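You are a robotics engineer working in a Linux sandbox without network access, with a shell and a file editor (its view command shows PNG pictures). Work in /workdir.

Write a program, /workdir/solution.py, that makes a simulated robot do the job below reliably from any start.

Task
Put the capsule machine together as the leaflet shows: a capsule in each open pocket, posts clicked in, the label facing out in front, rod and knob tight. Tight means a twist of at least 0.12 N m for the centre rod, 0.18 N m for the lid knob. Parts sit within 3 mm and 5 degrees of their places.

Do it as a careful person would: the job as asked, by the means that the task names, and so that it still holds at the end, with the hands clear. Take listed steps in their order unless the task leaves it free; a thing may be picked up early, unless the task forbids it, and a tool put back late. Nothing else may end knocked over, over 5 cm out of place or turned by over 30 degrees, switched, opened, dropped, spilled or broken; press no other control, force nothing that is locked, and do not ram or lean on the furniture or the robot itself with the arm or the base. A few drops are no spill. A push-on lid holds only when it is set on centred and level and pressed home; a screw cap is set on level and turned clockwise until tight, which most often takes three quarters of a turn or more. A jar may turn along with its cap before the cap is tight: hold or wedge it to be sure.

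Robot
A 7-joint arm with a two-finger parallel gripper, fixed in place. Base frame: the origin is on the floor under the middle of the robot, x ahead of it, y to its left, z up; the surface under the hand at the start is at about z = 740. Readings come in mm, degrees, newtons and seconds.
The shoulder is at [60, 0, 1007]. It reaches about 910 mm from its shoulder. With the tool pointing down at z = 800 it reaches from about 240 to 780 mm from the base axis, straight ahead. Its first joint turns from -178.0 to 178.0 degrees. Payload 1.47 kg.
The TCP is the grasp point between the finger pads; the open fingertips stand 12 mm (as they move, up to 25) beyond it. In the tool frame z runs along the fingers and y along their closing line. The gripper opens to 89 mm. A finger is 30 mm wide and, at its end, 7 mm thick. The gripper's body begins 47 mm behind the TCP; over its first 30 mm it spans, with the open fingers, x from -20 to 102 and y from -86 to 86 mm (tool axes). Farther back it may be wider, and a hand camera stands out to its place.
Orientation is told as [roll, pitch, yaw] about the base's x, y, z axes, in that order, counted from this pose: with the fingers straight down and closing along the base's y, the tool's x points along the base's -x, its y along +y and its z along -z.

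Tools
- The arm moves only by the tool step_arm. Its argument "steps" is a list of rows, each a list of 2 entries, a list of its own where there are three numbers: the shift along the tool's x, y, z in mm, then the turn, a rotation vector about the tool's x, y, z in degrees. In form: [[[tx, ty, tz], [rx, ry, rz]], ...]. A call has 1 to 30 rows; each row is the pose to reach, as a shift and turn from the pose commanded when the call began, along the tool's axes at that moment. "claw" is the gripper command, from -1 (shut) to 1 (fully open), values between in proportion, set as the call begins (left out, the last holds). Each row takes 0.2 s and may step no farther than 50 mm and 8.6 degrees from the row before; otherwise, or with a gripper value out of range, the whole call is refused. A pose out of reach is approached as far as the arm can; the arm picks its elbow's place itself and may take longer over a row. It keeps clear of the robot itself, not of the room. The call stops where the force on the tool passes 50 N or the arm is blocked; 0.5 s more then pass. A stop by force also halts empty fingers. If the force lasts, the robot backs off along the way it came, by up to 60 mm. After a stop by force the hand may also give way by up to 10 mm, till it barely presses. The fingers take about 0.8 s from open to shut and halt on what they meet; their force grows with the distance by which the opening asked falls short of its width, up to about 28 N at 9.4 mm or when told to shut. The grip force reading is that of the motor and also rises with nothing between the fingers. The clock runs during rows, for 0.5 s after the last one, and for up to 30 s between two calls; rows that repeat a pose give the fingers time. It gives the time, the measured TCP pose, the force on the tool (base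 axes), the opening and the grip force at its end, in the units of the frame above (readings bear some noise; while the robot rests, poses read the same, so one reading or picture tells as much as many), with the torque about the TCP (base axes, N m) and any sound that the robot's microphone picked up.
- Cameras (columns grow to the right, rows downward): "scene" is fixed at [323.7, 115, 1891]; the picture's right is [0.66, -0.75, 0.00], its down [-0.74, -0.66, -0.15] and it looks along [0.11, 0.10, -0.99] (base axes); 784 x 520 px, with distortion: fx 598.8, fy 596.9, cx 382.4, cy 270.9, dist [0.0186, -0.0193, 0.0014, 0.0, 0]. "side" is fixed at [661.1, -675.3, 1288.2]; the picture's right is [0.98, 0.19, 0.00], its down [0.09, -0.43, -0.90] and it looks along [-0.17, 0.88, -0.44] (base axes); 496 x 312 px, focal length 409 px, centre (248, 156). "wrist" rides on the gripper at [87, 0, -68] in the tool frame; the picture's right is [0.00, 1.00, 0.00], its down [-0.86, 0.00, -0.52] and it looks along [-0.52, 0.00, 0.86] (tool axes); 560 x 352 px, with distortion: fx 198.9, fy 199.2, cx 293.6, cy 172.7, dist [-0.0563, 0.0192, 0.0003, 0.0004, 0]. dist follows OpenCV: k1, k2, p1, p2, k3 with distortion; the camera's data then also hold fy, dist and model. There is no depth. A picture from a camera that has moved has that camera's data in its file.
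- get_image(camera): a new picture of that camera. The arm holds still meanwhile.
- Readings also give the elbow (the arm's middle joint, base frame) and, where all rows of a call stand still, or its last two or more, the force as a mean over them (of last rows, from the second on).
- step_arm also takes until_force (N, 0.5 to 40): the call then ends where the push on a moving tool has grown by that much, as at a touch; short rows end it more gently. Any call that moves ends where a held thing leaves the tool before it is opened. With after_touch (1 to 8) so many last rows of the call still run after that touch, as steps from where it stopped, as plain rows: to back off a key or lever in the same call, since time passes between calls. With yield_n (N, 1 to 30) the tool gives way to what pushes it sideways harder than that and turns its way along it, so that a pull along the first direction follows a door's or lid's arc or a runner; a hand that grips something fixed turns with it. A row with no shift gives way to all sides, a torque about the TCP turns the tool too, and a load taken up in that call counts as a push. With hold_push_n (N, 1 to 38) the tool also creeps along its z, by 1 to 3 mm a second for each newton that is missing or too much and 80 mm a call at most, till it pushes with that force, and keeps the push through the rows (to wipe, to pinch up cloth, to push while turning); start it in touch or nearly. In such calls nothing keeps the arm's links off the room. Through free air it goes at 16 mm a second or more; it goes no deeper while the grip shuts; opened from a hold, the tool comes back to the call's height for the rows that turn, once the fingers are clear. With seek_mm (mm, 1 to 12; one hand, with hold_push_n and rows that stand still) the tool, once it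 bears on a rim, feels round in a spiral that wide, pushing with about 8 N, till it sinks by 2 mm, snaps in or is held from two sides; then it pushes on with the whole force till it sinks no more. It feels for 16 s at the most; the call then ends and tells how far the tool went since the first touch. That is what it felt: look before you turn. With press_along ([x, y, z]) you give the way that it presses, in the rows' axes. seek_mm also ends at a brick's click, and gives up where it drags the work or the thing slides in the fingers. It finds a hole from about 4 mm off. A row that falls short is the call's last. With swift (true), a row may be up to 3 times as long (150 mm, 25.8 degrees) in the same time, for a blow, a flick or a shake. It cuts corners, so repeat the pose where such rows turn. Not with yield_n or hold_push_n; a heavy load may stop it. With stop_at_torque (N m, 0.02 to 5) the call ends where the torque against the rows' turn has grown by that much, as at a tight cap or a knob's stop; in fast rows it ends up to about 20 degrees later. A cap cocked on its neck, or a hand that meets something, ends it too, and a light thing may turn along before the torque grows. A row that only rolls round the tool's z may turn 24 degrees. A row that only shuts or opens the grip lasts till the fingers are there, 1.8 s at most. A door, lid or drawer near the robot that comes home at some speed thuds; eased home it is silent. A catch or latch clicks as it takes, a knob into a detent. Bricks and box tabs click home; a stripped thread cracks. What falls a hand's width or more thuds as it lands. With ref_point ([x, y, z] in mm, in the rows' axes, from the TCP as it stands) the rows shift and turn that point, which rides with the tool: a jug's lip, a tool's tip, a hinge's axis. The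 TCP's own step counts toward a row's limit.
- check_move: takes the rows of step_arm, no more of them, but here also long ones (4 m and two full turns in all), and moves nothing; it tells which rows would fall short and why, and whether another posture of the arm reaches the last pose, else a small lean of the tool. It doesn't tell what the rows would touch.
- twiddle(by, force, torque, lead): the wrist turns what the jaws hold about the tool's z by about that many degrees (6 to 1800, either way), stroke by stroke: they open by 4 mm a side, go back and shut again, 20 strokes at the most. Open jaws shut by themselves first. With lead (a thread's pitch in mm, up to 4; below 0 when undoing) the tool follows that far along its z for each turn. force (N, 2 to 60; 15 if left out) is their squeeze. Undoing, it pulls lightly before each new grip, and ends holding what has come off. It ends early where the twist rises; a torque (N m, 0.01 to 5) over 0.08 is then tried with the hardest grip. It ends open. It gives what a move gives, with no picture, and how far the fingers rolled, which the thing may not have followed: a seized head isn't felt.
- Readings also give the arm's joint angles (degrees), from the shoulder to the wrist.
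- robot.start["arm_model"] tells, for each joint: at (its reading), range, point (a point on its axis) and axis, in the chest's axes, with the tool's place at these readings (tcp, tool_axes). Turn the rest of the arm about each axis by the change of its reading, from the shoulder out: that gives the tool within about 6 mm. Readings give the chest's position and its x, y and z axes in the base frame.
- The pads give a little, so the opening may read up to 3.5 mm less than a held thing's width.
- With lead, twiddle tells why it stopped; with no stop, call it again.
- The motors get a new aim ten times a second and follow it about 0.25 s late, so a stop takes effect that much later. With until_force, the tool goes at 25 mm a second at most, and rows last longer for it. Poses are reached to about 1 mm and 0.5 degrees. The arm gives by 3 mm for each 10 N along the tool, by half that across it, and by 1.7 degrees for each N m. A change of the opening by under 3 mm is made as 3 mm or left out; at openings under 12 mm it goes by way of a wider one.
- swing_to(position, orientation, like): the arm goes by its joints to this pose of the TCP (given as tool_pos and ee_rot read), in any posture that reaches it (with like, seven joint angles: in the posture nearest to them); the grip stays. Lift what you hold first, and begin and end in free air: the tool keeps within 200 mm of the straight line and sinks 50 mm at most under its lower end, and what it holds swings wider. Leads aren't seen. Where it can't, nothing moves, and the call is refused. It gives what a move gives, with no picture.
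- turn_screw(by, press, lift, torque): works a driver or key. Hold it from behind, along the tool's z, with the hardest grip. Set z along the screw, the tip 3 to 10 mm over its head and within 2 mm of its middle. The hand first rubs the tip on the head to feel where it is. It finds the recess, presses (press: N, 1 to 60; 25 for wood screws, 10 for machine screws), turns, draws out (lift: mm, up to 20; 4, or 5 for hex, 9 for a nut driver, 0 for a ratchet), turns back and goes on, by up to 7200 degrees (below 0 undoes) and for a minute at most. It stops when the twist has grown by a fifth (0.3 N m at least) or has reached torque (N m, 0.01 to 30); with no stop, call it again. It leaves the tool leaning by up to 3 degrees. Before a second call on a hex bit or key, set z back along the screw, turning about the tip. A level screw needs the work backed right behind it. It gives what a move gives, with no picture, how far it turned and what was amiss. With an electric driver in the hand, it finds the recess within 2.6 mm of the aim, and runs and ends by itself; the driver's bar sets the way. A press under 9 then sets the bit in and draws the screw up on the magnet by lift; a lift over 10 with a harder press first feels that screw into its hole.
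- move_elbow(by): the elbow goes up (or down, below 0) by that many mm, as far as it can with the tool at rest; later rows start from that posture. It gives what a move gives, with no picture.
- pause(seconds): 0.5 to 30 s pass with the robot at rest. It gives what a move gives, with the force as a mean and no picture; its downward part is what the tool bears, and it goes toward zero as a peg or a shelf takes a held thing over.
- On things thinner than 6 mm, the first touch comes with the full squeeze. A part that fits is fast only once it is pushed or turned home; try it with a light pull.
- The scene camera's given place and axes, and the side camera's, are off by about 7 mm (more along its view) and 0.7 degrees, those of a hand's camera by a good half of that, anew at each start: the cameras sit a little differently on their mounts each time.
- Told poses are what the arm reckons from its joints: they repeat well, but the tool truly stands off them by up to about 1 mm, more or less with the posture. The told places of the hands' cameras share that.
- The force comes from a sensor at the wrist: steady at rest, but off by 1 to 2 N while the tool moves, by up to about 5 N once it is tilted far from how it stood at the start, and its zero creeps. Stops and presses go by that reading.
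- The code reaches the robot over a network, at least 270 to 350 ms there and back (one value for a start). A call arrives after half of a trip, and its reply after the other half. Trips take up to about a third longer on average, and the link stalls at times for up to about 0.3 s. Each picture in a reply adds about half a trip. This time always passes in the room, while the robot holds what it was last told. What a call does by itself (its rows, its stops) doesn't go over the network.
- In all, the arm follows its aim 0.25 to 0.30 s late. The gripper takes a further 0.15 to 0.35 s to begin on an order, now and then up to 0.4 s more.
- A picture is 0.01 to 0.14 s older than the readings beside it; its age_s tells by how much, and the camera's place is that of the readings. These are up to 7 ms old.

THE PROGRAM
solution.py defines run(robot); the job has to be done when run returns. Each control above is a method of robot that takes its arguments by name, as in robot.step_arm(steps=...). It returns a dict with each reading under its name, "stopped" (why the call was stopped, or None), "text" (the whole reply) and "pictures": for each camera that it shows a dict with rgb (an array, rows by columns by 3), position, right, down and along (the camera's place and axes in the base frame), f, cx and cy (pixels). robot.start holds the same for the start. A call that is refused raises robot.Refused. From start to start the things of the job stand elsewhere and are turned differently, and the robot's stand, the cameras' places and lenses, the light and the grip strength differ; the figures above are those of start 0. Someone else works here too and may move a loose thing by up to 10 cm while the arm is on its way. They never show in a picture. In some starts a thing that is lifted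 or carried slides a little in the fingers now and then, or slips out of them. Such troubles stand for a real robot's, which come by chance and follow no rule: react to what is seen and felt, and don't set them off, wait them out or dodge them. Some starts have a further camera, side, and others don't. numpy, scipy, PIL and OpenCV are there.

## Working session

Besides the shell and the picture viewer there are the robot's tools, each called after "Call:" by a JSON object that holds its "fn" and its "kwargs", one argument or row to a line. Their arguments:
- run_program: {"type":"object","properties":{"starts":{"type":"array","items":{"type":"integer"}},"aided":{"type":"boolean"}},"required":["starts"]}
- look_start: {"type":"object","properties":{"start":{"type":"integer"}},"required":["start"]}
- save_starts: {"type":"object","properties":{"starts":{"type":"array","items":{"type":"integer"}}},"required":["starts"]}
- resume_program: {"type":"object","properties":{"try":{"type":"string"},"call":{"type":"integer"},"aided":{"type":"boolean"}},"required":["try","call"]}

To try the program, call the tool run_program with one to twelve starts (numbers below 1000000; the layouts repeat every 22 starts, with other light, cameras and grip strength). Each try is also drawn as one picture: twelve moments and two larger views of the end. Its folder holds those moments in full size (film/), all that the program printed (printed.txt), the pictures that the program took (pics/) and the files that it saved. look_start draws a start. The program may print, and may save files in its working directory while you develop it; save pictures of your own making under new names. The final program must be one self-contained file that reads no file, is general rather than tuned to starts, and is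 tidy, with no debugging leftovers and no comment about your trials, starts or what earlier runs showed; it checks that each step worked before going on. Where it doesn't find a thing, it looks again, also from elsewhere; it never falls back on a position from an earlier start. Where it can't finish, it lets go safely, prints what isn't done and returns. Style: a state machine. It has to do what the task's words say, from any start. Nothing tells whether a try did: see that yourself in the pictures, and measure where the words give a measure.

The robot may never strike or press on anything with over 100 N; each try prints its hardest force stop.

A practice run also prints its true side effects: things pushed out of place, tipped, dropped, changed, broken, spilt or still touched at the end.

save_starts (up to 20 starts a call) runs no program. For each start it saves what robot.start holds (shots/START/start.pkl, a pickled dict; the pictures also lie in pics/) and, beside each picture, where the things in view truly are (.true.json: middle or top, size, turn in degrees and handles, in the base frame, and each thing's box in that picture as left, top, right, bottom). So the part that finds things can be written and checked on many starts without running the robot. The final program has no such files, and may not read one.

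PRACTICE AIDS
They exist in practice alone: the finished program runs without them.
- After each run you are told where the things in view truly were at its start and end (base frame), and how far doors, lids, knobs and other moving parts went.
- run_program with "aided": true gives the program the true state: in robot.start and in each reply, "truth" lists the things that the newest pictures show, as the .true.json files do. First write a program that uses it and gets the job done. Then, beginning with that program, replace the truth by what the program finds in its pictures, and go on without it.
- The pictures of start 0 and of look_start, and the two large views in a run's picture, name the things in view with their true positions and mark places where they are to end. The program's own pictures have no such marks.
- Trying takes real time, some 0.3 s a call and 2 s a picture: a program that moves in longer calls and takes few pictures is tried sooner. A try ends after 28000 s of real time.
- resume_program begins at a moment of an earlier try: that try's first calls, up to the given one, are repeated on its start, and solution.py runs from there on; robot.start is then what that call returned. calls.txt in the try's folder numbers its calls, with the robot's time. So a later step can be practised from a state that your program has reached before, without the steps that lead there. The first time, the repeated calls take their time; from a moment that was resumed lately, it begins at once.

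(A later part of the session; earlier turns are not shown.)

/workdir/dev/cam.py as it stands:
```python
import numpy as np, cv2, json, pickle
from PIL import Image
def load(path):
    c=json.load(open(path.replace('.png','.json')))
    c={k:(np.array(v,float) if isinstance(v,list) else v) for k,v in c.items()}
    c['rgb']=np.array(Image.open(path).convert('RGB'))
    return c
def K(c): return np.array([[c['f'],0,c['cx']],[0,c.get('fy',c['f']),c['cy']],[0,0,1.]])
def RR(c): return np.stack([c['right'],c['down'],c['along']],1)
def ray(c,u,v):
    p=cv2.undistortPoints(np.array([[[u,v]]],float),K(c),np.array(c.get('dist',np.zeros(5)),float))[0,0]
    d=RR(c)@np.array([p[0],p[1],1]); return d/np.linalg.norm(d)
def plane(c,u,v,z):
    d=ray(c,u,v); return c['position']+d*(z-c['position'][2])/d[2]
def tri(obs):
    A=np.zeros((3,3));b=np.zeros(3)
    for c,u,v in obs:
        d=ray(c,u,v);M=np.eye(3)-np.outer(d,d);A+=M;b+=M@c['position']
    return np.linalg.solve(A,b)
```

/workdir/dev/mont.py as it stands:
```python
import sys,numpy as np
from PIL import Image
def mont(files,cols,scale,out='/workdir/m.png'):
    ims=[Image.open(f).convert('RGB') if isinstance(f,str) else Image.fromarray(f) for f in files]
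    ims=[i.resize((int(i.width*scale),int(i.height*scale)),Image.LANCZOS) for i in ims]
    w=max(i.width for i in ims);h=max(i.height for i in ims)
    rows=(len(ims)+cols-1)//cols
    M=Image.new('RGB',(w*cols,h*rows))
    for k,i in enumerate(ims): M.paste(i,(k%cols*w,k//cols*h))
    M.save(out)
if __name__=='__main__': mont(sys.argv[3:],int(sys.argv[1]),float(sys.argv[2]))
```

```bash
cd /workdir/dev; cat src/7*.py; cat debug.py build.py
```

```text
# ---------------------------------------------------------------- the job

DECK_LEVEL = 94.0


class Part:
    def __init__(self, name, shape, place=None, slot=None, symmetry=None):
        self.name, self.shape = name, shape
        self.place = place    # where it belongs, in the body's frame
        self.slot = slot      # where it waits, in the rack's frame
        self.symmetry = shape.symmetry if symmetry is None else symmetry
        self.pose = None
        self.fitted = False


def leaflet_order():
    on_deck = DECK_LEVEL + 5
    return [
        Part("coin drawer", DRAWER, frame(-32.5, -12, 10)),
        Part("coin mechanism", MECHANISM, frame(-30, -72.6, 42)),
        Part("deck plate", DECK, frame(z=DECK_LEVEL)),
        Part("capsule wheel", WHEEL, frame(z=on_deck)),
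        Part("brush plate", BRUSH, frame(38, 0, on_deck)),
        *[Part(f"capsule {i}", CAPSULE, frame(*POCKETS[i], on_deck)) for i in (1, 2, 3)],
        Part("centre rod", ROD, frame(z=69), ROD_SLOT),
        *[Part(f"post {i + 1}", POST, frame(*SOCKETS[i], 88), POST_SLOTS[i]) for i in range(4)],
        Part("front pane", PANE, frame(0, -71, 100), PANE_SLOTS[0], symmetry=1),
        *[Part(f"plain pane {i}", PANE, frame(yaw=90 * i) @ frame(0, -71, 100), PANE_SLOTS[i])
          for i in (1, 2, 3)],
        Part("lid", LID, frame(z=194)),
        Part("lid knob", KNOB, frame(z=220)),
    ]


class Job:
    """The state machine. Each state is a method that returns the next one."""

    def __init__(self, robot):
        self.robot, self.arm = robot, Arm(robot)
        self.body, self.leaflet = Part("machine body", BODY), Part("leaflet", LEAFLET)
        self.rack, self.stand = Part("rack", RACK), Part("brush stand", STAND)
        self.parts = leaflet_order()
        self.part = None

    def things(self, *left_out):
        every = [self.body, self.leaflet, self.rack, self.stand, *self.parts]
        return [(p.shape, self.body.pose @ p.place if p.fitted else p.pose)
                for p in every if p.pose is not None and p not in left_out]

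    def run(self):
        state = self.survey
        while state:
            try:
                state = state()
            except (Setback, self.robot.Refused) as trouble:
                print("setback:", trouble)
                state = None

    def sweep(self):
        pictures = []
        for azimuth in self.ahead + np.array([-36, 0, 36]):
            eye = self.arm.kinematics.shoulder + 450 * heading(azimuth)
            pose = frame(*eye[:2], TABLE + 430, azimuth + 180, 40) @ POINT_DOWN
            self.arm.travel(pose @ frame(*-self.arm.camera.mount[:3, 3]), self.things())
            pictures.append(self.arm.picture())
        return pictures

    def survey(self):
        arm = self.arm
        scene = Picture(self.robot.start["pictures"]["scene"], Camera())
        green = scene.on_level(np.argwhere(scene.colours["green"])[::20, ::-1], TABLE)
        self.ahead = np.percentile(arm.kinematics.azimuth(green), [3, 97]).mean()
        pictures = self.sweep()
        self.table = table_outline(pictures)
        body, quality = sightings(pictures[1:2], BODY, self.table, [])[0]
        self.body.pose, support = calibrate(pictures, body)
        self.leaflet.pose = find_leaflet(pictures, self.table, arm.kinematics.shoulder)
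        self.rack.pose = sightings(pictures, RACK, self.table, self.things())[0][0]
        self.fill_rack(pictures)
        top = carry(self.body.pose, [0, 0, 100])
        for turn in (135, 45, -45, -135):
            pictures.append(arm.look_at(top, 200, arm.kinematics.azimuth(top) + 180 + turn, self.things(),
                                        pitches=(15, 0, 30)))
        body, support = calibrate(pictures, self.body.pose)
        self.body.pose = facing_front(pictures, body)
        log(f"calibrated {quality:.2f} {support:.2f} {show(arm.camera.correction)} body {show(self.body.pose)}")  #D
        for shape in (LID, WHEEL, DECK, BRUSH, STAND, DRAWER, CAPSULE, MECHANISM, KNOB):
            found = sightings(pictures, shape, self.table, self.things())
            for part, (pose, quality) in zip([p for p in (*self.parts, self.stand) if p.shape is shape], found):
                part.pose = pose
                log(f"{part.name} {show(pose)} q {[round(q, 2) for _, q in found[:4]]}")  #D
        return self.next_part

    def fill_rack(self, pictures):
        """Tells from the label which way the rack stands, and from that where its contents are."""
        options = list(itertools.product(look_alikes(self.rack.pose, 2), PANE_SLOTS, look_alikes(np.eye(4), 2)))
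        shares = [label_share(pictures, rack @ slot @ turn) for rack, slot, turn in options]
        log(f"label {np.round(shares, 2).tolist()}")  #D
        rack, slot, turn = options[np.argmax(shares)]
        slots = [slot @ turn, *(other for other in PANE_SLOTS if other is not slot)]
        for pane, slot in zip((p for p in self.parts if p.shape is PANE), slots):
            pane.slot = slot
        self.rack.pose = rack
        for part in self.parts:
            if part.slot is not None:
                part.pose = rack @ part.slot

    def next_part(self):
        checkpoint(self)  #D
        self.part = next((part for part in self.parts if not part.fitted), None)
        return self.approach if self.part else None

    def plan(self):
        part = self.part
        plan = choose_grip(self.arm.kinematics, part.shape, look_alikes(part.pose, part.symmetry),
                           look_alikes(self.body.pose @ part.place, part.symmetry), self.things(part),
                           HANDLING[part.shape].tilt)
        if plan is None:
            raise Setback("no grip")
        self.grip, part.pose, target = plan
        self.place = inverse(self.body.pose) @ target

    def approach(self):
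        part, arm = self.part, self.arm
        log(f"=== {part.name}")  #D
        self.plan()
        pictures = []
        top = carry(part.pose, [0, 0, part.shape.height])
        if part.shape in (BRUSH, PANE, ROD, POST):
            yaw = yaw_of(part.pose @ self.grip.tool @ POINT_DOWN)
            side = np.sign((arm.kinematics.azimuth(top) - yaw) % 360 - 180)
            pictures.append(arm.look_at(top, 180, yaw + 75 * side, self.things()))
        arm.travel(part.pose @ self.grip.tool @ frame(z=-self.grip.depth - 35), self.things())
        pictures.append(arm.picture())
        if part.slot is None:
            spread = ANY_WAY if part.shape is BRUSH else ON_TABLE
            turns = (-10, -5, 0, 5, 10) if part.symmetry else (0,)
            poses = [part.pose @ frame(yaw=turn) for turn in turns]
            pose, quality = locate(pictures[::-1], part.shape, poses, 10, spread, self.things(part))
        else:
            leans = (-3, 0, 3) if part.shape is PANE else (0,)
            fits = [refine(pictures, part.shape, part.pose @ frame(roll=lean), (3, 3, 0, 1, 1 * (part.shape is not PANE), 2),
                           self.things(part), part.pose, (5, 3, 2, 1.5, 1.2)) for lean in leans]
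            pose, quality = max(fits, key=lambda fit: fit[1])
        if not part.symmetry:
            pose = pose @ frame(yaw=yaw_of(inverse(pose) @ part.pose))
        log(f"close q {quality:.2f} change {show(inverse(part.pose) @ pose)} at {show(pose)}", pictures, [(part.shape, pose)])  #D
        if part.slot is not None:
            held = frame(z=part.shape.height - self.grip.depth / 2)
            pose = frame(*(pose @ held)[:3, 3], yaw_of(pose)) @ inverse(held) if part.shape is not PANE else pose
        part.pose = pose
        return self.grasp

    def grasp(self):
        part, arm, grip = self.part, self.arm, self.grip
        tool = part.pose @ grip.tool
        above = tool @ frame(z=-grip.depth - 10)
        arm.follow([*between(arm.aim, above, 8, 3), above, above], grip.wide)
        if not arm.move(tool, 5, until_force=6):
            raise Setback(f"touched {arm.reply['text']}")
        arm.set_jaws(0)
        self.held = inverse(grip.tool)
        log(f"grip w {arm.opening} F {arm.reply['ft_force']} off {show(inverse(tool) @ arm.pose)}")  #D
        log("gripped", [arm.picture()], [(part.shape, arm.pose @ self.held)])  #D
        arm.move(shifted(arm.aim, HANDLING[part.shape].draw * UP), 10)
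        return self.bring

    def bring(self):
        part, arm = self.part, self.arm
        self.rise = HANDLING[part.shape].catches[0] + 10
        target = self.body.pose @ self.place @ inverse(self.held)
        arm.travel(shifted(target, self.rise * UP), self.things(part), carry(self.held, part.shape.skin))
        picture = arm.picture()
        pose, support = refine([picture], part.shape, picture.tool @ self.held, (2, 0.5, 0.5, 0.2, 1, 0.2 * (part.symmetry > 0)),
                               self.things(part), picture.tool @ self.grip.pinch)
        body, quality = refine([picture], BODY, self.body.pose, (2, 2, 0, 0, 0, 0.5), [*self.things(part, self.body), (part.shape, pose)])
        pinch = picture.tool @ self.grip.pinch
        log(f"hover w {arm.opening} F {arm.reply['ft_force']} inhand q {support:.2f} {show(inverse(pinch) @ pose @ inverse(picture.tool @ self.held) @ pinch)} body q {quality:.2f} {show(inverse(self.body.pose) @ body)} off {show(inverse(arm.aim) @ picture.tool)}", [picture], [(part.shape, pose), (BODY, body)])  #D
        if part.shape in (DRAWER, MECHANISM, DECK, WHEEL, BRUSH, LID) and support > 0.6:
            self.held = inverse(picture.tool) @ pose
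        self.body.pose = body
        self.target = body @ self.place @ inverse(self.held)
        return self.insert

    def insert(self):
        part, arm = self.part, self.arm
        arm.move(shifted(self.target, (self.rise - 3) * UP))
        catches = np.array([*HANDLING[part.shape].catches, 0])
        for attempt in range(2):
            heights = [arm.aim[2, 3] - self.target[2, 3]]
            while heights[-1] > -8:
                heights.append(heights[-1] - (1.5 if abs(catches - heights[-1] + 3).min() < 6 else 5))
            arm.follow([shifted(arm.aim, (h - heights[0]) * UP) for h in heights[1:]], until_force=4)
            log(f"sunk {show(inverse(self.target @ self.held) @ arm.pose @ self.held)} F {arm.reply['ft_force']} M {arm.reply['moment']} {extra(arm.reply)}")  #D
            if arm.pose[2, 3] - self.target[2, 3] < 4 or part.shape in (ROD, KNOB) and arm.pose[2, 3] - self.target[2, 3] < 15:
                break
            if attempt:
                break
            log("stuck", [arm.picture()], [(part.shape, arm.pose @ self.held)])  #D
            arm.follow([arm.aim] * 5, hold_push_n=10, seek_mm=4, press_along=(-arm.aim[2, :3]).tolist())
            log(f"seek {show(inverse(self.target @ self.held) @ arm.pose @ self.held)} F {arm.reply['ft_force']} {extra(arm.reply)}")  #D
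            if arm.pose[2, 3] - self.target[2, 3] < 4:
                break
        if part.shape is POST:
            for force in (12, 24, 36):
                arm.follow([arm.aim] * 8, hold_push_n=force, press_along=(-arm.aim[2, :3]).tolist())
                log(f"press {show(inverse(self.target @ self.held) @ arm.pose @ self.held)} F {arm.reply['ft_force']} {extra(arm.reply)}")  #D
                if "click" in arm.reply["text"]:
                    break
            arm.follow([arm.aim] * 5, hold_push_n=1, press_along=(-arm.aim[2, :3]).tolist())
        if part.shape in (ROD, KNOB):
            for attempt in range(3):
                arm.take_note(self.robot.twiddle(by=1440, lead=1.5, torque=0.17 if part.shape is ROD else 0.25))
                arm.aim = arm.pose
                log(f"twiddle {show(inverse(self.target) @ arm.pose)} F {arm.reply['ft_force']} {extra(arm.reply)}")  #D
                if "tight" in arm.reply["text"] or arm.reply["stopped"]:
                    break
        return self.release

    def release(self):
        part, arm = self.part, self.arm
        arm.set_jaws(self.grip.loose)
        arm.move(arm.aim @ frame(z=-self.grip.depth - 20), 15)
        arm.follow([arm.aim @ frame(z=-k) for k in (10, 20, 20, 20)], WIDE_OPEN)
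        part.fitted = True
        picture = arm.picture()  #D
        pose, support = refine([picture], part.shape, self.body.pose @ self.place, (2, 2, 0, 0, 0, 2), self.things(part))  #D
        log(f"placed q {support:.2f} {show(inverse(self.body.pose) @ pose)}", [picture], [(part.shape, pose)])  #D
        return self.next_part


def run(robot):
    return debug_run(robot)  #D
    Job(robot).run()


# ---- debug
import pickle,re,time,traceback,base64,zlib
SHAPES={k:v for k,v in list(globals().items()) if isinstance(v,Shape)}
NAME={id(v):k for k,v in SHAPES.items()}
class Spy:
    def __init__(s,robot): s.r=robot; s.n=0; s.clock=0; s.start=robot.start; s.Refused=robot.Refused
    def __getattr__(s,k):
        def f(**kw):
            s.n+=1; r=getattr(s.r,k)(**kw); s.clock=r.get('clock',s.clock)
            if k!='get_image':
                TRACE.append(f"{s.n} {k} { {a:(b if a!='steps' else (len(b),b[-1])) for a,b in kw.items() if a not in('like','position','orientation')} } -> t {r.get('clock')} {r.get('tool_pos')} {r.get('ee_rot')} F {r.get('ft_force')} M {r.get('moment')} w {r.get('gripper_width')} q {r.get('joint angles')} {extra(r)}")
                if 'sound' in r['text'] or (r['stopped'] and 'as was asked' not in r['stopped']): log('  ! '+k+' '+extra(r))
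            return r
        return f
TRACE=[];SPY=None;EV=[]
def extra(r):
    skip=('clock','tool_pos','ee_rot','ft_force','moment','gripper_','joint angles','elbow','chest','joints allow')
    return ' | '.join(l for l in r['text'].split('\n') if not l.startswith(skip)).replace('the force on the tool changed by as much as was asked','TOUCH').replace("; the commanded pose now lies on the row's line, as far along as the tool got",'')
def show(p):
    e=Rotation.from_matrix(p[:3,:3]).as_euler('xyz',degrees=True)
    return '['+' '.join(f'{v:.1f}' for v in p[:3,3])+' / '+' '.join(f'{v:.1f}' for v in e)+']'
def overlay(p,fits,k=2):
    im=cv2.resize(np.clip(p.rgb*125,0,255).astype(np.uint8),None,fx=k,fy=k,interpolation=cv2.INTER_CUBIC)
    for (sh,pose),c in zip(fits,itertools.cycle([(0,255,0),(0,255,255),(255,0,255)])):
        pts=visible_edges(p,sh,pose)[0];px=p.project(carry(pose,pts));px=px[p.lookup(p.clear,px)>0]
        for u,v in (px+.5)*k-.5: im[int(round(v)),int(round(u))]=c
    return im
def log(s,pictures=(),fits=()):
    print(f'{SPY.n}@{SPY.clock:.0f} {s}'.replace('np.float64','').replace('np.float32',''))
    for p in pictures:
        n=getattr(p,'n',0)
        cv2.imwrite(f'o{n:03d}_{s.split()[0]}.jpg',overlay(p,fits)[...,::-1],[1,93,cv2.IMWRITE_JPEG_SAMPLING_FACTOR,cv2.IMWRITE_JPEG_SAMPLING_FACTOR_444])
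        EV.append(dict(n=n,tag=s.split()[0],part=JOB.part and JOB.part.name,told=p.told,opening=p.opening,mount=p.camera.mount,corr=p.camera.correction,fits=[(NAME.get(id(a)),b) for a,b in fits],things=[(NAME.get(id(a)),b) for a,b in JOB.things(JOB.part)],held=getattr(JOB,'held',None),pinch=getattr(getattr(JOB,'grip',None),'pinch',None)))
_pic=Arm.picture
def _p(s):
    p=_pic(s);p.n=SPY.n;return p
Arm.picture=_p
def checkpoint(job):
    every=[job.body,job.leaflet,job.rack,job.stand,*job.parts]
    st=dict(parts=[{k:v for k,v in vars(p).items() if k!='shape'} for p in every],job={k:v for k,v in vars(job).items() if k in('ahead','table')},kin=vars(job.arm.kinematics),cam=vars(job.arm.camera),aim=job.arm.aim,reply={k:v for k,v in job.arm.reply.items() if k not in('pictures','truth')},n=SPY.n)
    pickle.dump(st,open(f'cp{SPY.n:03d}.pkl','wb'))
    if ONLY is not None: job.parts.sort(key=lambda p: not any(o in p.name for o in ONLY))
    nxt=next((p for p in job.parts if not p.fitted),None)
    if ONLY is not None and nxt and not any(o in nxt.name for o in ONLY): raise StopIteration
def debug_run(robot):
    global SPY,JOB
    SPY=Spy(robot);t0=time.process_time()
    try:
        if RESUME:
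            st=pickle.loads(zlib.decompress(base64.b64decode(RESUME)));SPY.n=st['n']
            def init(a,robot):
                a.robot=robot;a.kinematics=Kinematics.__new__(Kinematics);vars(a.kinematics).update(st['kin']);a.camera=Camera();vars(a.camera).update(st['cam']);a.take_note(st['reply']);a.aim=st['aim']
            Arm.__init__=init
            JOB=Job(SPY);vars(JOB).update(st['job'])
            for p in [JOB.body,JOB.leaflet,JOB.rack,JOB.stand,*JOB.parts]:
                d=[d for d in st['parts'] if d['name']==p.name][0];vars(p).update({k:v for k,v in d.items() if k!='place'})
            JOB.survey=JOB.next_part
        else: JOB=Job(SPY)
        JOB.run()
    except StopIteration: pass
    except Exception: print(traceback.format_exc())
    print(f'END calls {SPY.n} clock {SPY.clock:.0f} cpu {time.process_time()-t0:.0f}')
    open('trace.txt','w').write('\n'.join(TRACE));pickle.dump(EV,open('ev.pkl','wb'))
# build.py [final] [only=a,b] [resume=path]
import sys,glob,base64,zlib
A=dict((a.split('=')+[1])[:2] for a in sys.argv[1:])
s='\n\n\n'.join(open(f).read().strip('\n') for f in sorted(glob.glob('/workdir/dev/src/*.py')))+'\n'
if 'final' in A: s=''.join(l for l in s.splitlines(True) if not l.rstrip().endswith('#D'))
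else:
    s+=open('/workdir/dev/debug.py').read()+f"ONLY={A['only'].split(',') if 'only' in A else None}\nRESUME={base64.b64encode(zlib.compress(open(A['resume'],'rb').read())) if 'resume' in A else None}\n"
    if 'add' in A: s+=open(A['add']).read()
compile(s,'solution.py','exec');open('/workdir/solution.py','w').write(s);print(len(s.splitlines()),'lines')
```

View /workdir/start0/pics/000_scene.png

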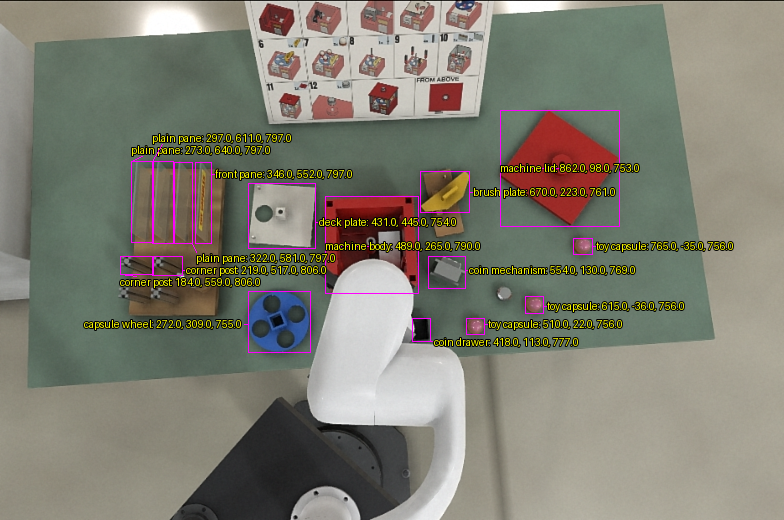

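View /workdir/dev/leaflet.png

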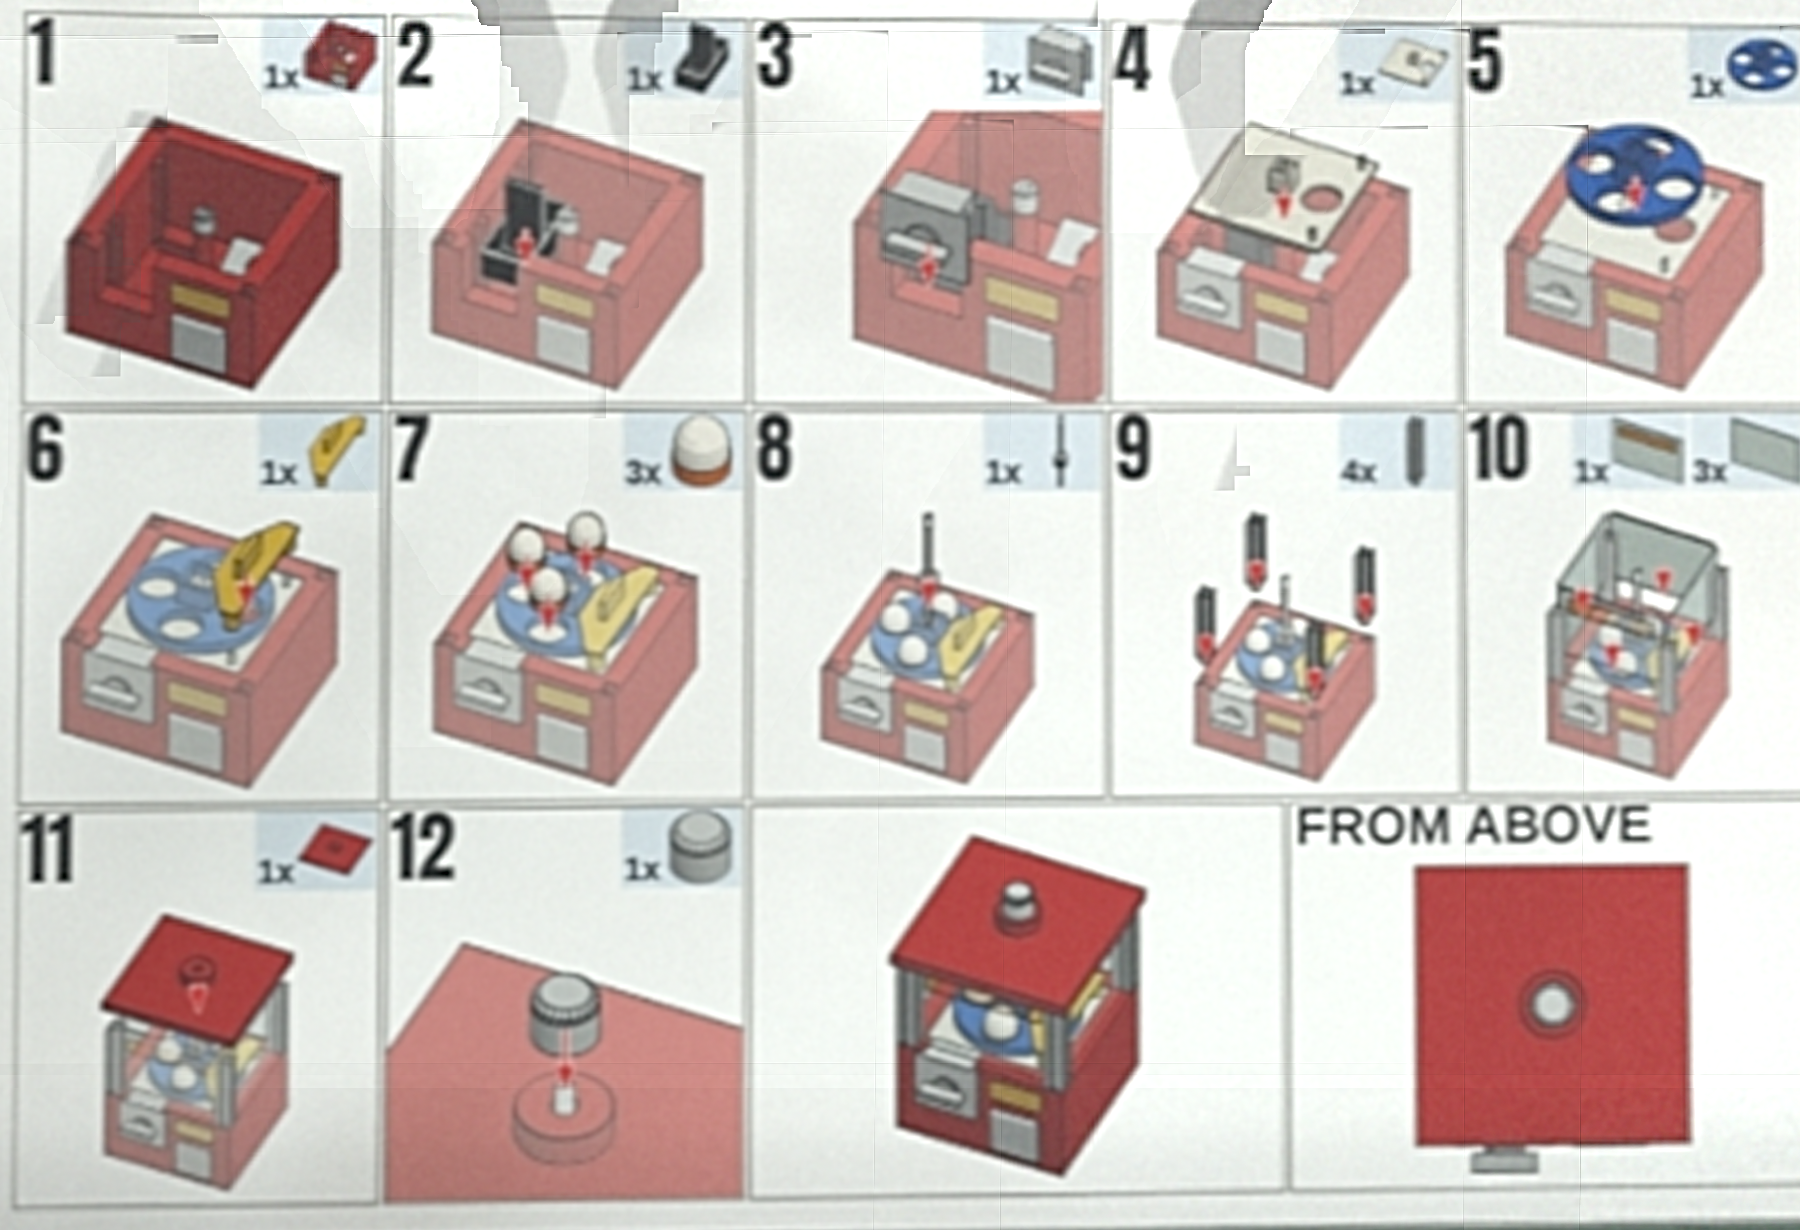

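```bash
cd /workdir; ls runs; ls runs/010_start0 | head -30; cat dev/lg.sh dev/ev.py dev/ov.py dev/ed.py; nproc; free -g
```

```text
002_start1
004_start0
005_start0
006_start0
007_start0
008_start22
008_start23
008_start24
008_start25
008_start26
008_start27
008_start28
008_start29
008_start30
008_start31
008_start32
009_start0
010_start0
010_start1
010_start2
010_start3
calls.txt
cp014.pkl
cp032.pkl
cp052.pkl
cp072.pkl
cp090.pkl
cp109.pkl
cp127.pkl
cp145.pkl
cp164.pkl
cp186.pkl
cp209.pkl
cp234.pkl
cp259.pkl
cp284.pkl
cp306.pkl
cp328.pkl
cp351.pkl
cp373.pkl
cp392.pkl
cp412.pkl
ev.pkl
film
film.png
o016_close.jpg
o020_gripped.jpg
o025_hover.jpg
o032_placed.jpg
o035_close.jpg
o039_gripped.jpg
#!/bin/bash
sed -e 's/; the commanded pose is now the measured one//; s/mean force: [^|]*| *//; s/stopped in row [0-9]*: //; s/ off \[.*//; s/the tool went since the first touch/went/' /workdir/runs/$1/printed.txt | grep -v -e ' gripped$' -e ' stuck$' -e 'plan score'
import glob,sys,json,time,pickle
exec('\n'.join(open(f).read() for f in sorted(glob.glob('/workdir/dev/src/*.py'))))
exec(open('/workdir/dev/debug.py').read())
def log(s,*a): print(s)
from cam import load
from mont import mont
np.set_printoptions(precision=2,suppress=True,linewidth=200)
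class Run:
    def __init__(s,name):
        s.d=glob.glob(f'/workdir/runs/{name}' if '_' in name else f'/workdir/runs/{name}_*')[0];s.ev=pickle.load(open(s.d+'/ev.pkl','rb'))
        s.files=sorted(glob.glob(s.d+'/pics/*wrist.png'));s.pos=np.array([json.load(open(f[:-3]+'json'))['position'] for f in s.files])
        s.cam=Camera(s.ev[0]['mount']);s.cam.correction=s.ev[-1]['corr']
    def e(s,n): return [e for e in s.ev if e['n']==n][-1]
    def pic(s,n):
        e=s.e(n);i=np.linalg.norm(s.pos-e['told'][:3,3],axis=1).argmin();return Picture(load(s.files[i]),s.cam,e['opening'])
    def raw(s,i,o=88.8): return Picture(load(s.files[i]),s.cam,o)
    def things(s,n): return [(SHAPES[a],b) for a,b in s.e(n)['things']]
    def cp(s,i=0): return {p['name']:p for p in pickle.load(open(sorted(glob.glob(s.d+'/cp*.pkl'))[i],'rb'))['parts']}
def ortho(p,pose,x0,x1,y0,y1,k=6):
    X,Y=np.meshgrid(np.arange(x0,x1,1/k),np.arange(y1,y0,-1/k));px=p.project(carry(pose,np.dstack([X,Y,0*X]))).astype(np.float32)
    im=np.clip(cv2.remap(p.rgb,px[...,0],px[...,1],cv2.INTER_CUBIC)*125,0,255).astype(np.uint8)
    for x in range(-200,200,10):
        for y in range(-200,300,10):
            if x0<x<x1 and y0<y<y1: cv2.circle(im,(int((x-x0)*k),int((y1-y)*k)),2 if x%50==0 and y%50==0 else 1,(255,0,255),-1)
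    return im
# ov.py run cols scale x0 y0 x1 y1 n...   (crop in original px)
import sys,glob,numpy as np
from PIL import Image
sys.path.insert(0,'/workdir/dev')
from mont import mont
x0,y0,x1,y1=[2*int(v) for v in sys.argv[4:8]]
def f(n):
    d=sys.argv[1]
    if ':' in n: s,n=n.split(':');d=f'{d}_start{s}'
    return glob.glob(f'/workdir/runs/{d}/o{int(n):03d}_*.jpg' if '_' in d else f'/workdir/runs/{d}_*/o{int(n):03d}_*.jpg')[0]
mont([np.array(Image.open(f(n)))[y0:y1,x0:x1] for n in sys.argv[8:]],int(sys.argv[2]),float(sys.argv[3])/2)
import glob
def rep(a,b,cnt=1):
    hits=[f for f in glob.glob('/workdir/dev/src/*.py') if a in open(f).read()]
    assert len(hits)==1,(hits,a)
    s=open(hits[0]).read();assert s.count(a)==cnt,(s.count(a),a);open(hits[0],'w').write(s.replace(a,b))
def repdef(name,new):
    import re
    pat=re.compile(r'^( *)(def|class) '+name+r'\b.*\n(?:(?:\1 +.*)?\n)*',re.M)
    hits=[f for f in glob.glob('/workdir/dev/src/*.py') if pat.search(open(f).read())]
    assert len(hits)==1,(hits,name)
    s=open(hits[0]).read();assert len(pat.findall(s))==1,name;m=pat.search(s)
    open(hits[0],'w').write(s[:m.start()]+(new.strip('\n')+('\n\n' if m.group(1) else '\n\n\n') if new else '')+s[m.end():])
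2
               total        used        free      shared  buff/cache   available
Mem:               3           0           3           0           0           3
Swap:              0           0           0
```

```bash
cd /workdir; for s in 1 2 3; do tail -n 3 runs/010_start$s/trace.txt | cut -c1-420; echo; done; grep -n twiddle runs/010_start0/trace.txt | cut -c1-520; ls runs/010_start2/film; python3 -c "import cv2;print(cv2.__version__)"
```

```text
216 step_arm {'steps': (1, [[0.0, -0.0, 0.0], [-0.0, 0.0, -0.0]]), 'claw': -1.0} -> t 609.7 [190.7, 518.8, 860.9] [0.1, -0.1, -129.4] F [0.1, -0.1, 0.2] M [0.01, 0.0, 0.0] w 18.0 q [76.4, 19.3, -0.5, 110.3, 0.1, 50.5, 25.2] mean force: [0.02, -0.17, 0.11]
218 step_arm {'steps': (3, [[0.0, 0.0, -25.0], [0.0, 0.0, 0.0]])} -> t 611.8 [190.8, 518.5, 886.0] [0.1, -0.1, -129.4] F [-0.1, -0.3, -0.5] M [0.04, -0.02, 0.0] w 18.0 q [76.2, 17.2, -0.3, 108.8, 0.0, 54.2, 25.3] 
219 step_arm {'steps': (4, [[0.0, 0.0, -125.0], [-0.0, 0.0, 0.0]])} -> t 613.6 [190.5, 518.1, 1007.5] [0.1, -0.1, -129.4] F [0.0, 0.0, -0.4] M [0.0, -0.01, -0.01] w 0.0 q [75.1, 11.3, 0.9, 96.3, -0.2, 72.6, 25.4] stopped in row 4: the held thing left the tool; the commanded pose is now the measured one

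19 step_arm {'steps': (1, [[0.0, -0.0, -0.0], [-0.0, 0.0, 0.0]]), 'claw': -1.0} -> t 40.2 [444.7, 101.1, 816.6] [-0.1, 0.1, -157.8] F [-0.1, -0.1, 0.1] M [0.01, -0.02, 0.0] w 5.9 q [14.4, 1.6, 0.3, 143.1, 0.1, 35.2, -7.7] mean force: [-0.06, -0.15, 0.17]
21 step_arm {'steps': (3, [[0.0, -0.0, -25.0], [-0.0, 0.0, 0.0]])} -> t 42.2 [445.1, 101.1, 841.9] [-0.1, 0.1, -157.8] F [-0.2, 0.0, -0.1] M [0.0, -0.02, 0.0] w 5.9 q [14.3, -1.9, 0.4, 142.0, 0.2, 39.9, -7.7] 
22 step_arm {'steps': (4, [[0.0, -0.0, -125.0], [0.0, 0.0, 0.0]])} -> t 43.9 [444.5, 100.8, 967.0] [-0.1, 0.1, -157.8] F [-0.2, -0.1, -0.1] M [0.01, -0.03, 0.01] w 0.0 q [14.0, -13.7, 0.6, 131.4, 0.3, 62.2, -7.8] stopped in row 4: the held thing left the tool; the commanded pose is now the measured one

112 step_arm {'steps': (1, [[-0.0, -0.0, 0.0], [0.0, 0.0, 0.0]]), 'claw': -1.0} -> t 217.8 [690.8, -17.9, 778.5] [-0.1, -0.1, -179.9] F [0.8, -0.4, 0.1] M [0.07, 0.1, 0.02] w 29.3 q [-1.2, 43.9, -0.6, 85.2, 0.6, 51.0, -2.1] mean force: [0.54, -0.33, 0.15]
114 step_arm {'steps': (3, [[-0.0, -0.0, -25.0], [-0.0, 0.0, 0.0]])} -> t 219.8 [690.4, -17.9, 803.1] [-0.1, -0.1, -179.9] F [0.3, 0.0, -0.2] M [0.02, 0.04, 0.02] w 29.3 q [-1.2, 41.6, -0.6, 84.9, 0.6, 53.7, -2.0] 
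115 step_arm {'steps': (5, [[-0.0, -0.0, -150.0], [0.0, 0.0, 0.0]])} -> t 222.0 [690.4, -17.8, 954.0] [-0.1, -0.1, -179.9] F [0.6, -0.2, 0.2] M [0.05, 0.08, 0.02] w 0.0 q [-1.2, 33.3, -0.6, 73.0, 0.5, 73.8, -1.9] heard: thud | stopped in row 5: the held thing left the tool; the commanded pose is now the measured one

133:180 twiddle {'by': 1440, 'lead': 1.5, 'torque': 0.17} -> t 423.9 [489.1, 265.5, 971.5] [0.2, 0.5, 58.7] F [0.1, 0.1, 0.4] M [-0.03, 0.01, -0.01] w 13.6 q [27.9, 6.9, 4.0, 107.8, -0.6, 65.8, 153.5] mean force: [0.16, 0.26, 0.46] | fingers rolled: 1050.0 | strokes: 7
134:181 twiddle {'by': 1440, 'lead': 1.5, 'torque': 0.17} -> t 484.0 [488.9, 265.5, 967.5] [0.1, -0.3, 58.5] F [-0.2, 0.5, 0.6] M [-0.06, -0.03, 0.0] w 13.6 q [25.0, 6.5, 7.0, 109.1, -0.6, 64.2, 153.7] mean force: [0.31, 0.68, 0.54] | fingers rolled: 900.0 | strokes: 6
135:182 twiddle {'by': 1440, 'lead': 1.5, 'torque': 0.17} -> t 542.3 [488.5, 265.5, 966.7] [0.0, 0.0, -165.3] F [-0.3, 0.1, 0.4] M [-0.01, -0.05, -0.01] w 13.6 q [17.7, 6.8, 14.7, 109.0, -1.9, 64.4, 18.5] mean force: [-0.24, 0.3, 0.55] | fingers rolled: 363.0 | strokes: 7 | stopped: it turns too hard, or the strokes slip, at about 0.14 N m
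311:407 twiddle {'by': 1440, 'lead': 1.5, 'torque': 0.25} -> t 1016.1 [489.1, 265.6, 989.1] [0.5, 0.0, 58.8] F [0.2, -0.6, 0.6] M [0.1, 0.02, -0.02] w 42.0 q [25.9, 6.1, 5.9, 106.0, -0.2, 68.2, 153.0] mean force: [0.13, -0.48, 0.54] | fingers rolled: 1050.0 | strokes: 7
312:408 twiddle {'by': 1440, 'lead': 1.5, 'torque': 0.25} -> t 1051.2 [489.1, 265.7, 989.4] [-0.3, -0.2, -122.1] F [-0.1, -0.3, 0.6] M [0.05, -0.04, -0.02] w 42.0 q [17.4, 6.3, 14.9, 105.9, -1.5, 68.3, -25.1] mean force: [0.03, -0.18, 0.67] | fingers rolled: 181.0 | strokes: 4 | stopped: the twist at the wrist rose to the torque asked for
00_0s.png
01_6s.png
02_6s.png
03_15s.png
04_15s.png
05_22s.png
06_22s.png
07_34s.png
08_34s.png
09_40s.png
10_40s.png
11_44s.png
4.12.0
```

```bash
cd /workdir; bash dev/lg.sh 010_start0 | grep -e '===' -e sunk -e hover -e 'grip w' | cut -c1-150 | sed -e 's/ F \[[^]]*\]//' | head -90
```

```text
14@24 === coin drawer
19@40 grip w 6.0
25@48 hover w 6.0 inhand q 0.86 [0.9 -0.3 -0.4 / 0.1 0.4 -0.0] body q 0.95 [0.0 0.0 0.0 / 0.0 0.0 0.0]
28@58 sunk [-0.0 0.0 1.0 / -0.1 0.1 0.2] M [-0.06, 0.0, -0.01] TOUCH
32@63 === coin mechanism
38@76 grip w 28.4
44@85 hover w 28.4 inhand q 0.61 [-0.5 0.3 -0.1 / -0.0 0.3 0.0] body q 0.95 [-0.2 -0.1 0.0 / 0.0 0.0 0.0]
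46@91 sunk [-0.5 1.0 40.2 / 0.4 0.1 -0.1] M [0.01, -0.05, -0.06] TOUCH
52@117 === deck plate
58@129 grip w 20.0
64@139 hover w 20.0 inhand q 0.92 [0.3 0.1 -0.3 / 0.1 0.2 -0.0] body q 0.91 [-0.6 -2.4 0.0 / 0.0 0.0 0.5]
66@142 sunk [-0.1 0.2 5.4 / -0.1 -0.0 0.2] M [0.0, 0.11, -0.01] TOUCH
72@159 === capsule wheel
78@170 grip w 28.8
84@179 hover w 28.8 inhand q 0.91 [-0.3 0.1 -0.4 / -0.0 0.1 -0.1] body q 0.70 [0.3 0.2 0.0 / 0.0 0.0 0.0]
86@184 sunk [-0.5 0.1 0.4 / 0.1 0.0 0.0] M [0.01, -0.05, -0.01] TOUCH
90@190 === brush plate
97@202 grip w 6.0
103@212 hover w 6.0 inhand q 0.84 [-0.3 0.1 -0.2 / -0.0 0.8 -0.0] body q 0.74 [-0.3 0.1 0.0 / 0.0 0.0 -0.1]
105@218 sunk [0.1 0.1 0.1 / 0.1 -0.1 -0.0] M [0.0, -0.04, -0.02] TOUCH
109@223 === capsule 1
115@235 grip w 29.5
121@243 hover w 29.5 inhand q 0.94 [-0.3 -0.2 0.0 / 0.0 0.3 0.0] body q 0.81 [0.2 -0.4 0.0 / 0.0 0.0 -0.0]
123@248 sunk [-0.3 -0.0 3.3 / 0.1 -0.1 0.1] M [-0.04, 0.02, -0.01] TOUCH
127@253 === capsule 2
133@266 grip w 29.5
139@275 hover w 29.5 inhand q 0.78 [0.6 0.0 0.1 / -0.0 0.1 -0.0] body q 0.81 [-0.1 0.3 0.0 / 0.0 0.0 0.2]
141@280 sunk [-0.5 -0.0 0.5 / -0.0 -0.1 -0.0] M [0.03, 0.05, -0.02] TOUCH
145@285 === capsule 3
150@299 grip w 29.3
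156@307 hover w 29.3 inhand q 0.91 [-0.0 0.1 0.1 / -0.0 -0.2 0.0] body q 0.84 [-0.3 -0.1 0.0 / 0.0 0.0 -0.1]
158@312 sunk [-0.6 0.1 4.7 / 0.2 0.0 0.3] M [0.0, -0.02, 0.0] TOUCH
164@336 === centre rod
171@349 grip w 7.6
177@356 hover w 7.6 inhand q 0.70 [-1.6 0.1 -0.3 / -0.0 0.7 -0.0] body q 0.82 [0.2 0.7 0.0 / 0.0 0.0 -0.0]
179@363 sunk [0.9 -0.2 8.2 / -0.1 -0.3 -0.0] M [-0.06, 0.05, -0.02] TOUCH
186@547 === post 1
193@560 grip w 18.1
199@568 hover w 18.1 inhand q 0.95 [-0.5 0.0 -0.1 / 0.0 0.1 -0.0] body q 0.88 [-0.4 -0.3 0.0 / 0.0 0.0 0.0]
201@574 sunk [-0.2 0.0 1.5 / 0.1 0.1 -0.1] M [-0.01, 0.03, -0.02] TOUCH
209@588 === post 2
218@603 grip w 18.1
224@612 hover w 18.1 inhand q 0.90 [-0.4 -0.0 -0.0 / 0.0 0.1 -0.0] body q 0.85 [0.5 0.1 0.0 / 0.0 0.0 0.0]
226@617 sunk [0.0 0.3 1.4 / 0.1 0.1 0.1] M [0.02, -0.03, 0.0] TOUCH
234@632 === post 3
243@649 grip w 18.1
249@656 hover w 18.1 inhand q 0.95 [0.7 0.0 0.1 / -0.0 0.3 -0.0] body q 0.76 [0.1 -0.9 0.0 / 0.0 0.0 0.2]
251@662 sunk [-0.1 -0.0 2.5 / -0.2 -0.1 -0.1] M [-0.13, -0.03, 0.0] TOUCH
259@676 === post 4
268@693 grip w 18.1
274@700 hover w 18.1 inhand q 0.95 [0.9 0.0 0.1 / -0.0 0.4 0.0] body q 0.74 [-0.3 -0.1 0.0 / 0.0 0.0 -0.3]
276@706 sunk [-0.5 -0.1 2.3 / -0.1 0.0 -0.2] M [-0.08, 0.08, -0.01] TOUCH
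284@720 === front pane
293@735 grip w 2.8
299@744 hover w 2.8 inhand q 0.55 [0.1 -0.0 -0.0 / 0.0 0.0 -0.0] body q 0.79 [0.1 -0.5 0.0 / 0.0 0.0 0.4]
302@754 sunk [0.2 1.1 -0.3 / 0.0 0.0 0.1] M [0.01, 0.1, 0.01] TOUCH
306@759 === plain pane 1
315@775 grip w 2.8
321@784 hover w 2.8 inhand q 0.55 [-0.4 0.0 -0.0 / 0.0 0.1 -0.0] body q 0.73 [0.5 0.7 0.0 / 0.0 0.0 -0.1]
324@794 sunk [-0.4 0.2 0.5 / 0.1 -0.2 0.1] M [0.01, 0.0, -0.01] TOUCH
328@800 === plain pane 2
337@815 grip w 2.8
343@824 hover w 2.8 inhand q 0.66 [0.0 0.0 0.0 / -0.0 -0.0 0.0] body q 0.66 [-0.4 -1.3 0.0 / 0.0 0.0 -0.1]
345@831 sunk [0.5 -0.8 27.5 / 0.1 -0.1 0.1] M [-0.04, -0.01, -0.01] TOUCH
351@847 === plain pane 3
360@864 grip w 2.8
366@872 hover w 2.8 inhand q 0.62 [0.1 0.0 0.0 / 0.0 -0.1 0.0] body q 0.82 [0.1 1.6 0.0 / 0.0 0.0 0.1]
369@882 sunk [-0.5 0.1 0.3 / 0.1 0.1 -0.1] M [-0.12, 0.01, 0.0] TOUCH
373@887 === lid
380@904 grip w 40.0
386@914 hover w 40.0 inhand q 0.86 [-0.5 0.4 0.7 / 0.2 0.2 0.1] body q 0.00 [-0.0 -0.0 0.0 / 0.0 0.0 0.0]
388@921 sunk [0.2 0.2 -1.1 / -0.2 -0.2 -0.2] M [0.02, -0.12, 0.0] TOUCH
392@926 === lid knob
398@939 grip w 28.0
404@948 hover w 28.0 inhand q 0.62 [-0.4 -0.0 0.1 / 0.0 0.1 0.0] body q 0.00 [-0.0 -0.0 0.0 / 0.0 0.0 0.0]
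406@952 sunk [-0.3 -0.1 3.7 / -0.1 -0.1 0.1] M [0.01, -0.01, 0.0] TOUCH
```

```bash
cd /workdir; grep -e ' off ' -e sunk runs/010_start0/printed.txt | sed -e 's/ w .* off / off /; s/ M .*//' | cut -c1-100 | paste - - - | sed 's/ \/ [^]]*\]/]/g' ; sed -n 14,24p runs/010_start0/trace.txt | cut -c1-200
```

```text
19@40 grip off [-0.0 0.2 -0.3]	25@48 hover off [-0.1 0.1 -0.5]	28@58 sunk [-0.0 0.0 1.0] F [0.0, -0.1, 1.0]
38@76 grip off [0.3 0.1 0.3]	44@85 hover off [0.0 -0.0 0.2]	46@91 sunk [-0.5 1.0 40.2] F [1.4, 1.7, -1.7]
58@129 grip off [-0.3 -0.0 -0.0]	64@139 hover off [0.1 0.4 0.4]	66@142 sunk [-0.1 0.2 5.4] F [0.4, -0.1, 0.5]
78@170 grip off [0.2 -0.2 -0.2]	84@179 hover off [-0.0 0.4 0.3]	86@184 sunk [-0.5 0.1 0.4] F [-0.2, 0.1, 0.6]
97@202 grip off [0.4 -0.2 -0.6]	103@212 hover off [0.6 0.0 0.8]	105@218 sunk [0.1 0.1 0.1] F [0.2, 0.2, 0.7]
115@235 grip off [0.2 -0.1 -0.2]	121@243 hover off [0.3 -0.1 0.3]	123@248 sunk [-0.3 -0.0 3.3] F [0.1, 0.2, 1.1]
133@266 grip off [-0.3 0.5 -0.5]	139@275 hover off [0.4 0.1 -0.1]	141@280 sunk [-0.5 -0.0 0.5] F [0.2, -0.2, 1.0]
150@299 grip off [-0.1 0.1 -0.1]	156@307 hover off [-0.8 -0.3 -0.2]	158@312 sunk [-0.6 0.1 4.7] F [0.1, 0.1, 0.6]
171@349 grip off [-0.1 0.2 0.2]	177@356 hover off [-0.3 -0.4 -0.1]	179@363 sunk [0.9 -0.2 8.2] F [0.0, 0.2, 1.0]
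193@560 grip off [0.1 -0.4 -0.1]	199@568 hover off [0.1 -0.1 -0.3]	201@574 sunk [-0.2 0.0 1.5] F [0.3, 0.1, 0.6]
218@603 grip off [0.0 0.1 0.1]	224@612 hover off [0.0 -0.2 0.1]	226@617 sunk [0.0 0.3 1.4] F [-0.2, -0.1, -0.1]
243@649 grip off [0.3 -0.1 -0.8]	249@656 hover off [0.0 -0.2 -0.8]	251@662 sunk [-0.1 -0.0 2.5] F [-0.2, 1.0, 0.6]
268@693 grip off [-0.1 -0.5 -1.3]	274@700 hover off [0.2 0.3 0.0]	276@706 sunk [-0.5 -0.1 2.3] F [0.5, 0.6, 1.1]
293@735 grip off [0.0 0.6 0.1]	299@744 hover off [0.4 0.1 -0.5]	302@754 sunk [0.2 1.1 -0.3] F [0.1, 0.1, 0.6]
315@775 grip off [0.4 -0.7 -0.5]	321@784 hover off [0.9 -0.1 0.4]	324@794 sunk [-0.4 0.2 0.5] F [-0.1, 0.0, 0.2]
337@815 grip off [0.3 -0.4 -0.5]	343@824 hover off [0.1 -0.1 -0.4]	345@831 sunk [0.5 -0.8 27.5] F [1.2, 1.4, 0.2]
360@864 grip off [-0.2 -1.1 0.0]	366@872 hover off [-0.1 0.2 -0.4]	369@882 sunk [-0.5 0.1 0.3] F [-0.6, 0.1, 1.7]
380@904 grip off [0.6 0.2 -0.3]	386@914 hover off [0.5 0.1 0.1]	388@921 sunk [0.2 0.2 -1.1] F [-0.2, 0.0, 0.3]
398@939 grip off [0.2 -0.1 -1.0]	404@948 hover off [-0.1 -0.3 0.0]	406@952 sunk [-0.3 -0.1 3.7] F [0.0, 0.0, 1.1]
23 swing_to {} -> t 47.0 [459.9, 282.9, 966.9] [-0.3, 0.2, 133.8] F [0.0, 0.1, -0.4] M [-0.02, 0.01, 0.0] w 6.0 q [27.1, 3.7, 8.5, 112.8, -0.8, 63.3, 82.1] 
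24 step_arm {'steps': (2, [[-0.0, 0.0, 40.0], [0.0, 0.0, 0.0]])} -> t 48.3 [460.3, 282.4, 927.2] [-0.1, 0.2, 133.8] F [-0.1, 0.0, -0.1] M [0.0, -0.01, -0.01] w 6.0 q [27.0, 6.1, 8.5, 116.5, -1.3, 57.4
26 step_arm {'steps': (1, [[-0.786, 0.308, 3.425], [-0.082, -0.363, 0.004]])} -> t 49.9 [459.4, 282.8, 923.7] [0.0, -0.3, 133.8] F [0.2, 0.2, -0.4] M [-0.01, 0.0, 0.0] w 6.0 q [26.9, 6.3, 8.5, 116.8, 
27 step_arm {'steps': (30, [[0.618, -0.14, 97.498], [0.0, -0.0, 0.0]]), 'until_force': 4} -> t 56.8 [459.5, 282.7, 827.3] [0.0, -0.2, 133.8] F [0.3, 0.6, 2.3] M [-0.09, 0.0, -0.01] w 6.0 q [27.4, 15.2
28 step_arm {'steps': (3, [[0.051, -0.011, 8.0], [-0.0, -0.0, -0.0]]), 'until_force': 4} -> t 58.0 [459.2, 282.4, 827.3] [0.0, -0.3, 133.7] F [0.0, -0.1, 1.0] M [-0.06, 0.0, -0.01] w 6.0 q [27.3, 15.1
29 step_arm {'steps': (1, [[-0.0, 0.0, 0.0], [-0.0, -0.0, -0.0]]), 'claw': -0.6846846846846847} -> t 59.5 [459.3, 282.6, 827.2] [0.0, -0.3, 133.7] F [0.2, 0.3, -0.1] M [-0.05, 0.04, 0.0] w 14.0 q [27.
30 step_arm {'steps': (3, [[0.0, 0.0, -43.0], [-0.0, -0.0, 0.0]])} -> t 61.0 [459.4, 282.7, 870.3] [-0.1, -0.3, 133.8] F [0.1, 0.4, 0.0] M [-0.08, 0.02, 0.0] w 14.0 q [27.1, 10.6, 8.4, 120.9, -1.7, 48
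31 step_arm {'steps': (4, [[-0.0, 0.0, -20.0], [0.0, 0.0, 0.0]]), 'claw': 1.0} -> t 63.2 [459.6, 281.9, 890.1] [-0.1, -0.3, 133.6] F [0.0, 0.5, 0.2] M [-0.09, 0.0, -0.01] w 88.8 q [27.0, 8.8, 8.4, 119
33 swing_to {} -> t 68.3 [548.1, 128.2, 882.8] [-0.3, 0.2, -73.1] F [-0.4, 0.2, 0.4] M [-0.02, -0.05, 0.0] w 88.8 q [11.3, 12.2, 3.6, 116.2, -0.8, 51.9, -91.7] 
34 step_arm {'steps': (1, [[0.0, 0.0, 25.0], [0.0, 0.0, -0.0]])} -> t 69.4 [548.3, 127.8, 858.0] [0.0, 0.0, -73.2] F [0.4, 0.1, 0.0] M [-0.03, 0.0, 0.0] w 88.8 q [11.3, 14.3, 3.6, 118.0, -1.2, 47.8, -
36 step_arm {'steps': (6, [[0.063, -0.017, 25.0], [0.0, 0.0, 0.023]]), 'claw': -0.12612612612612617} -> t 72.1 [547.2, 128.1, 832.9] [0.1, -0.1, -73.1] F [0.1, 0.1, -0.3] M [-0.02, 0.01, 0.0] w 38.8 q
```

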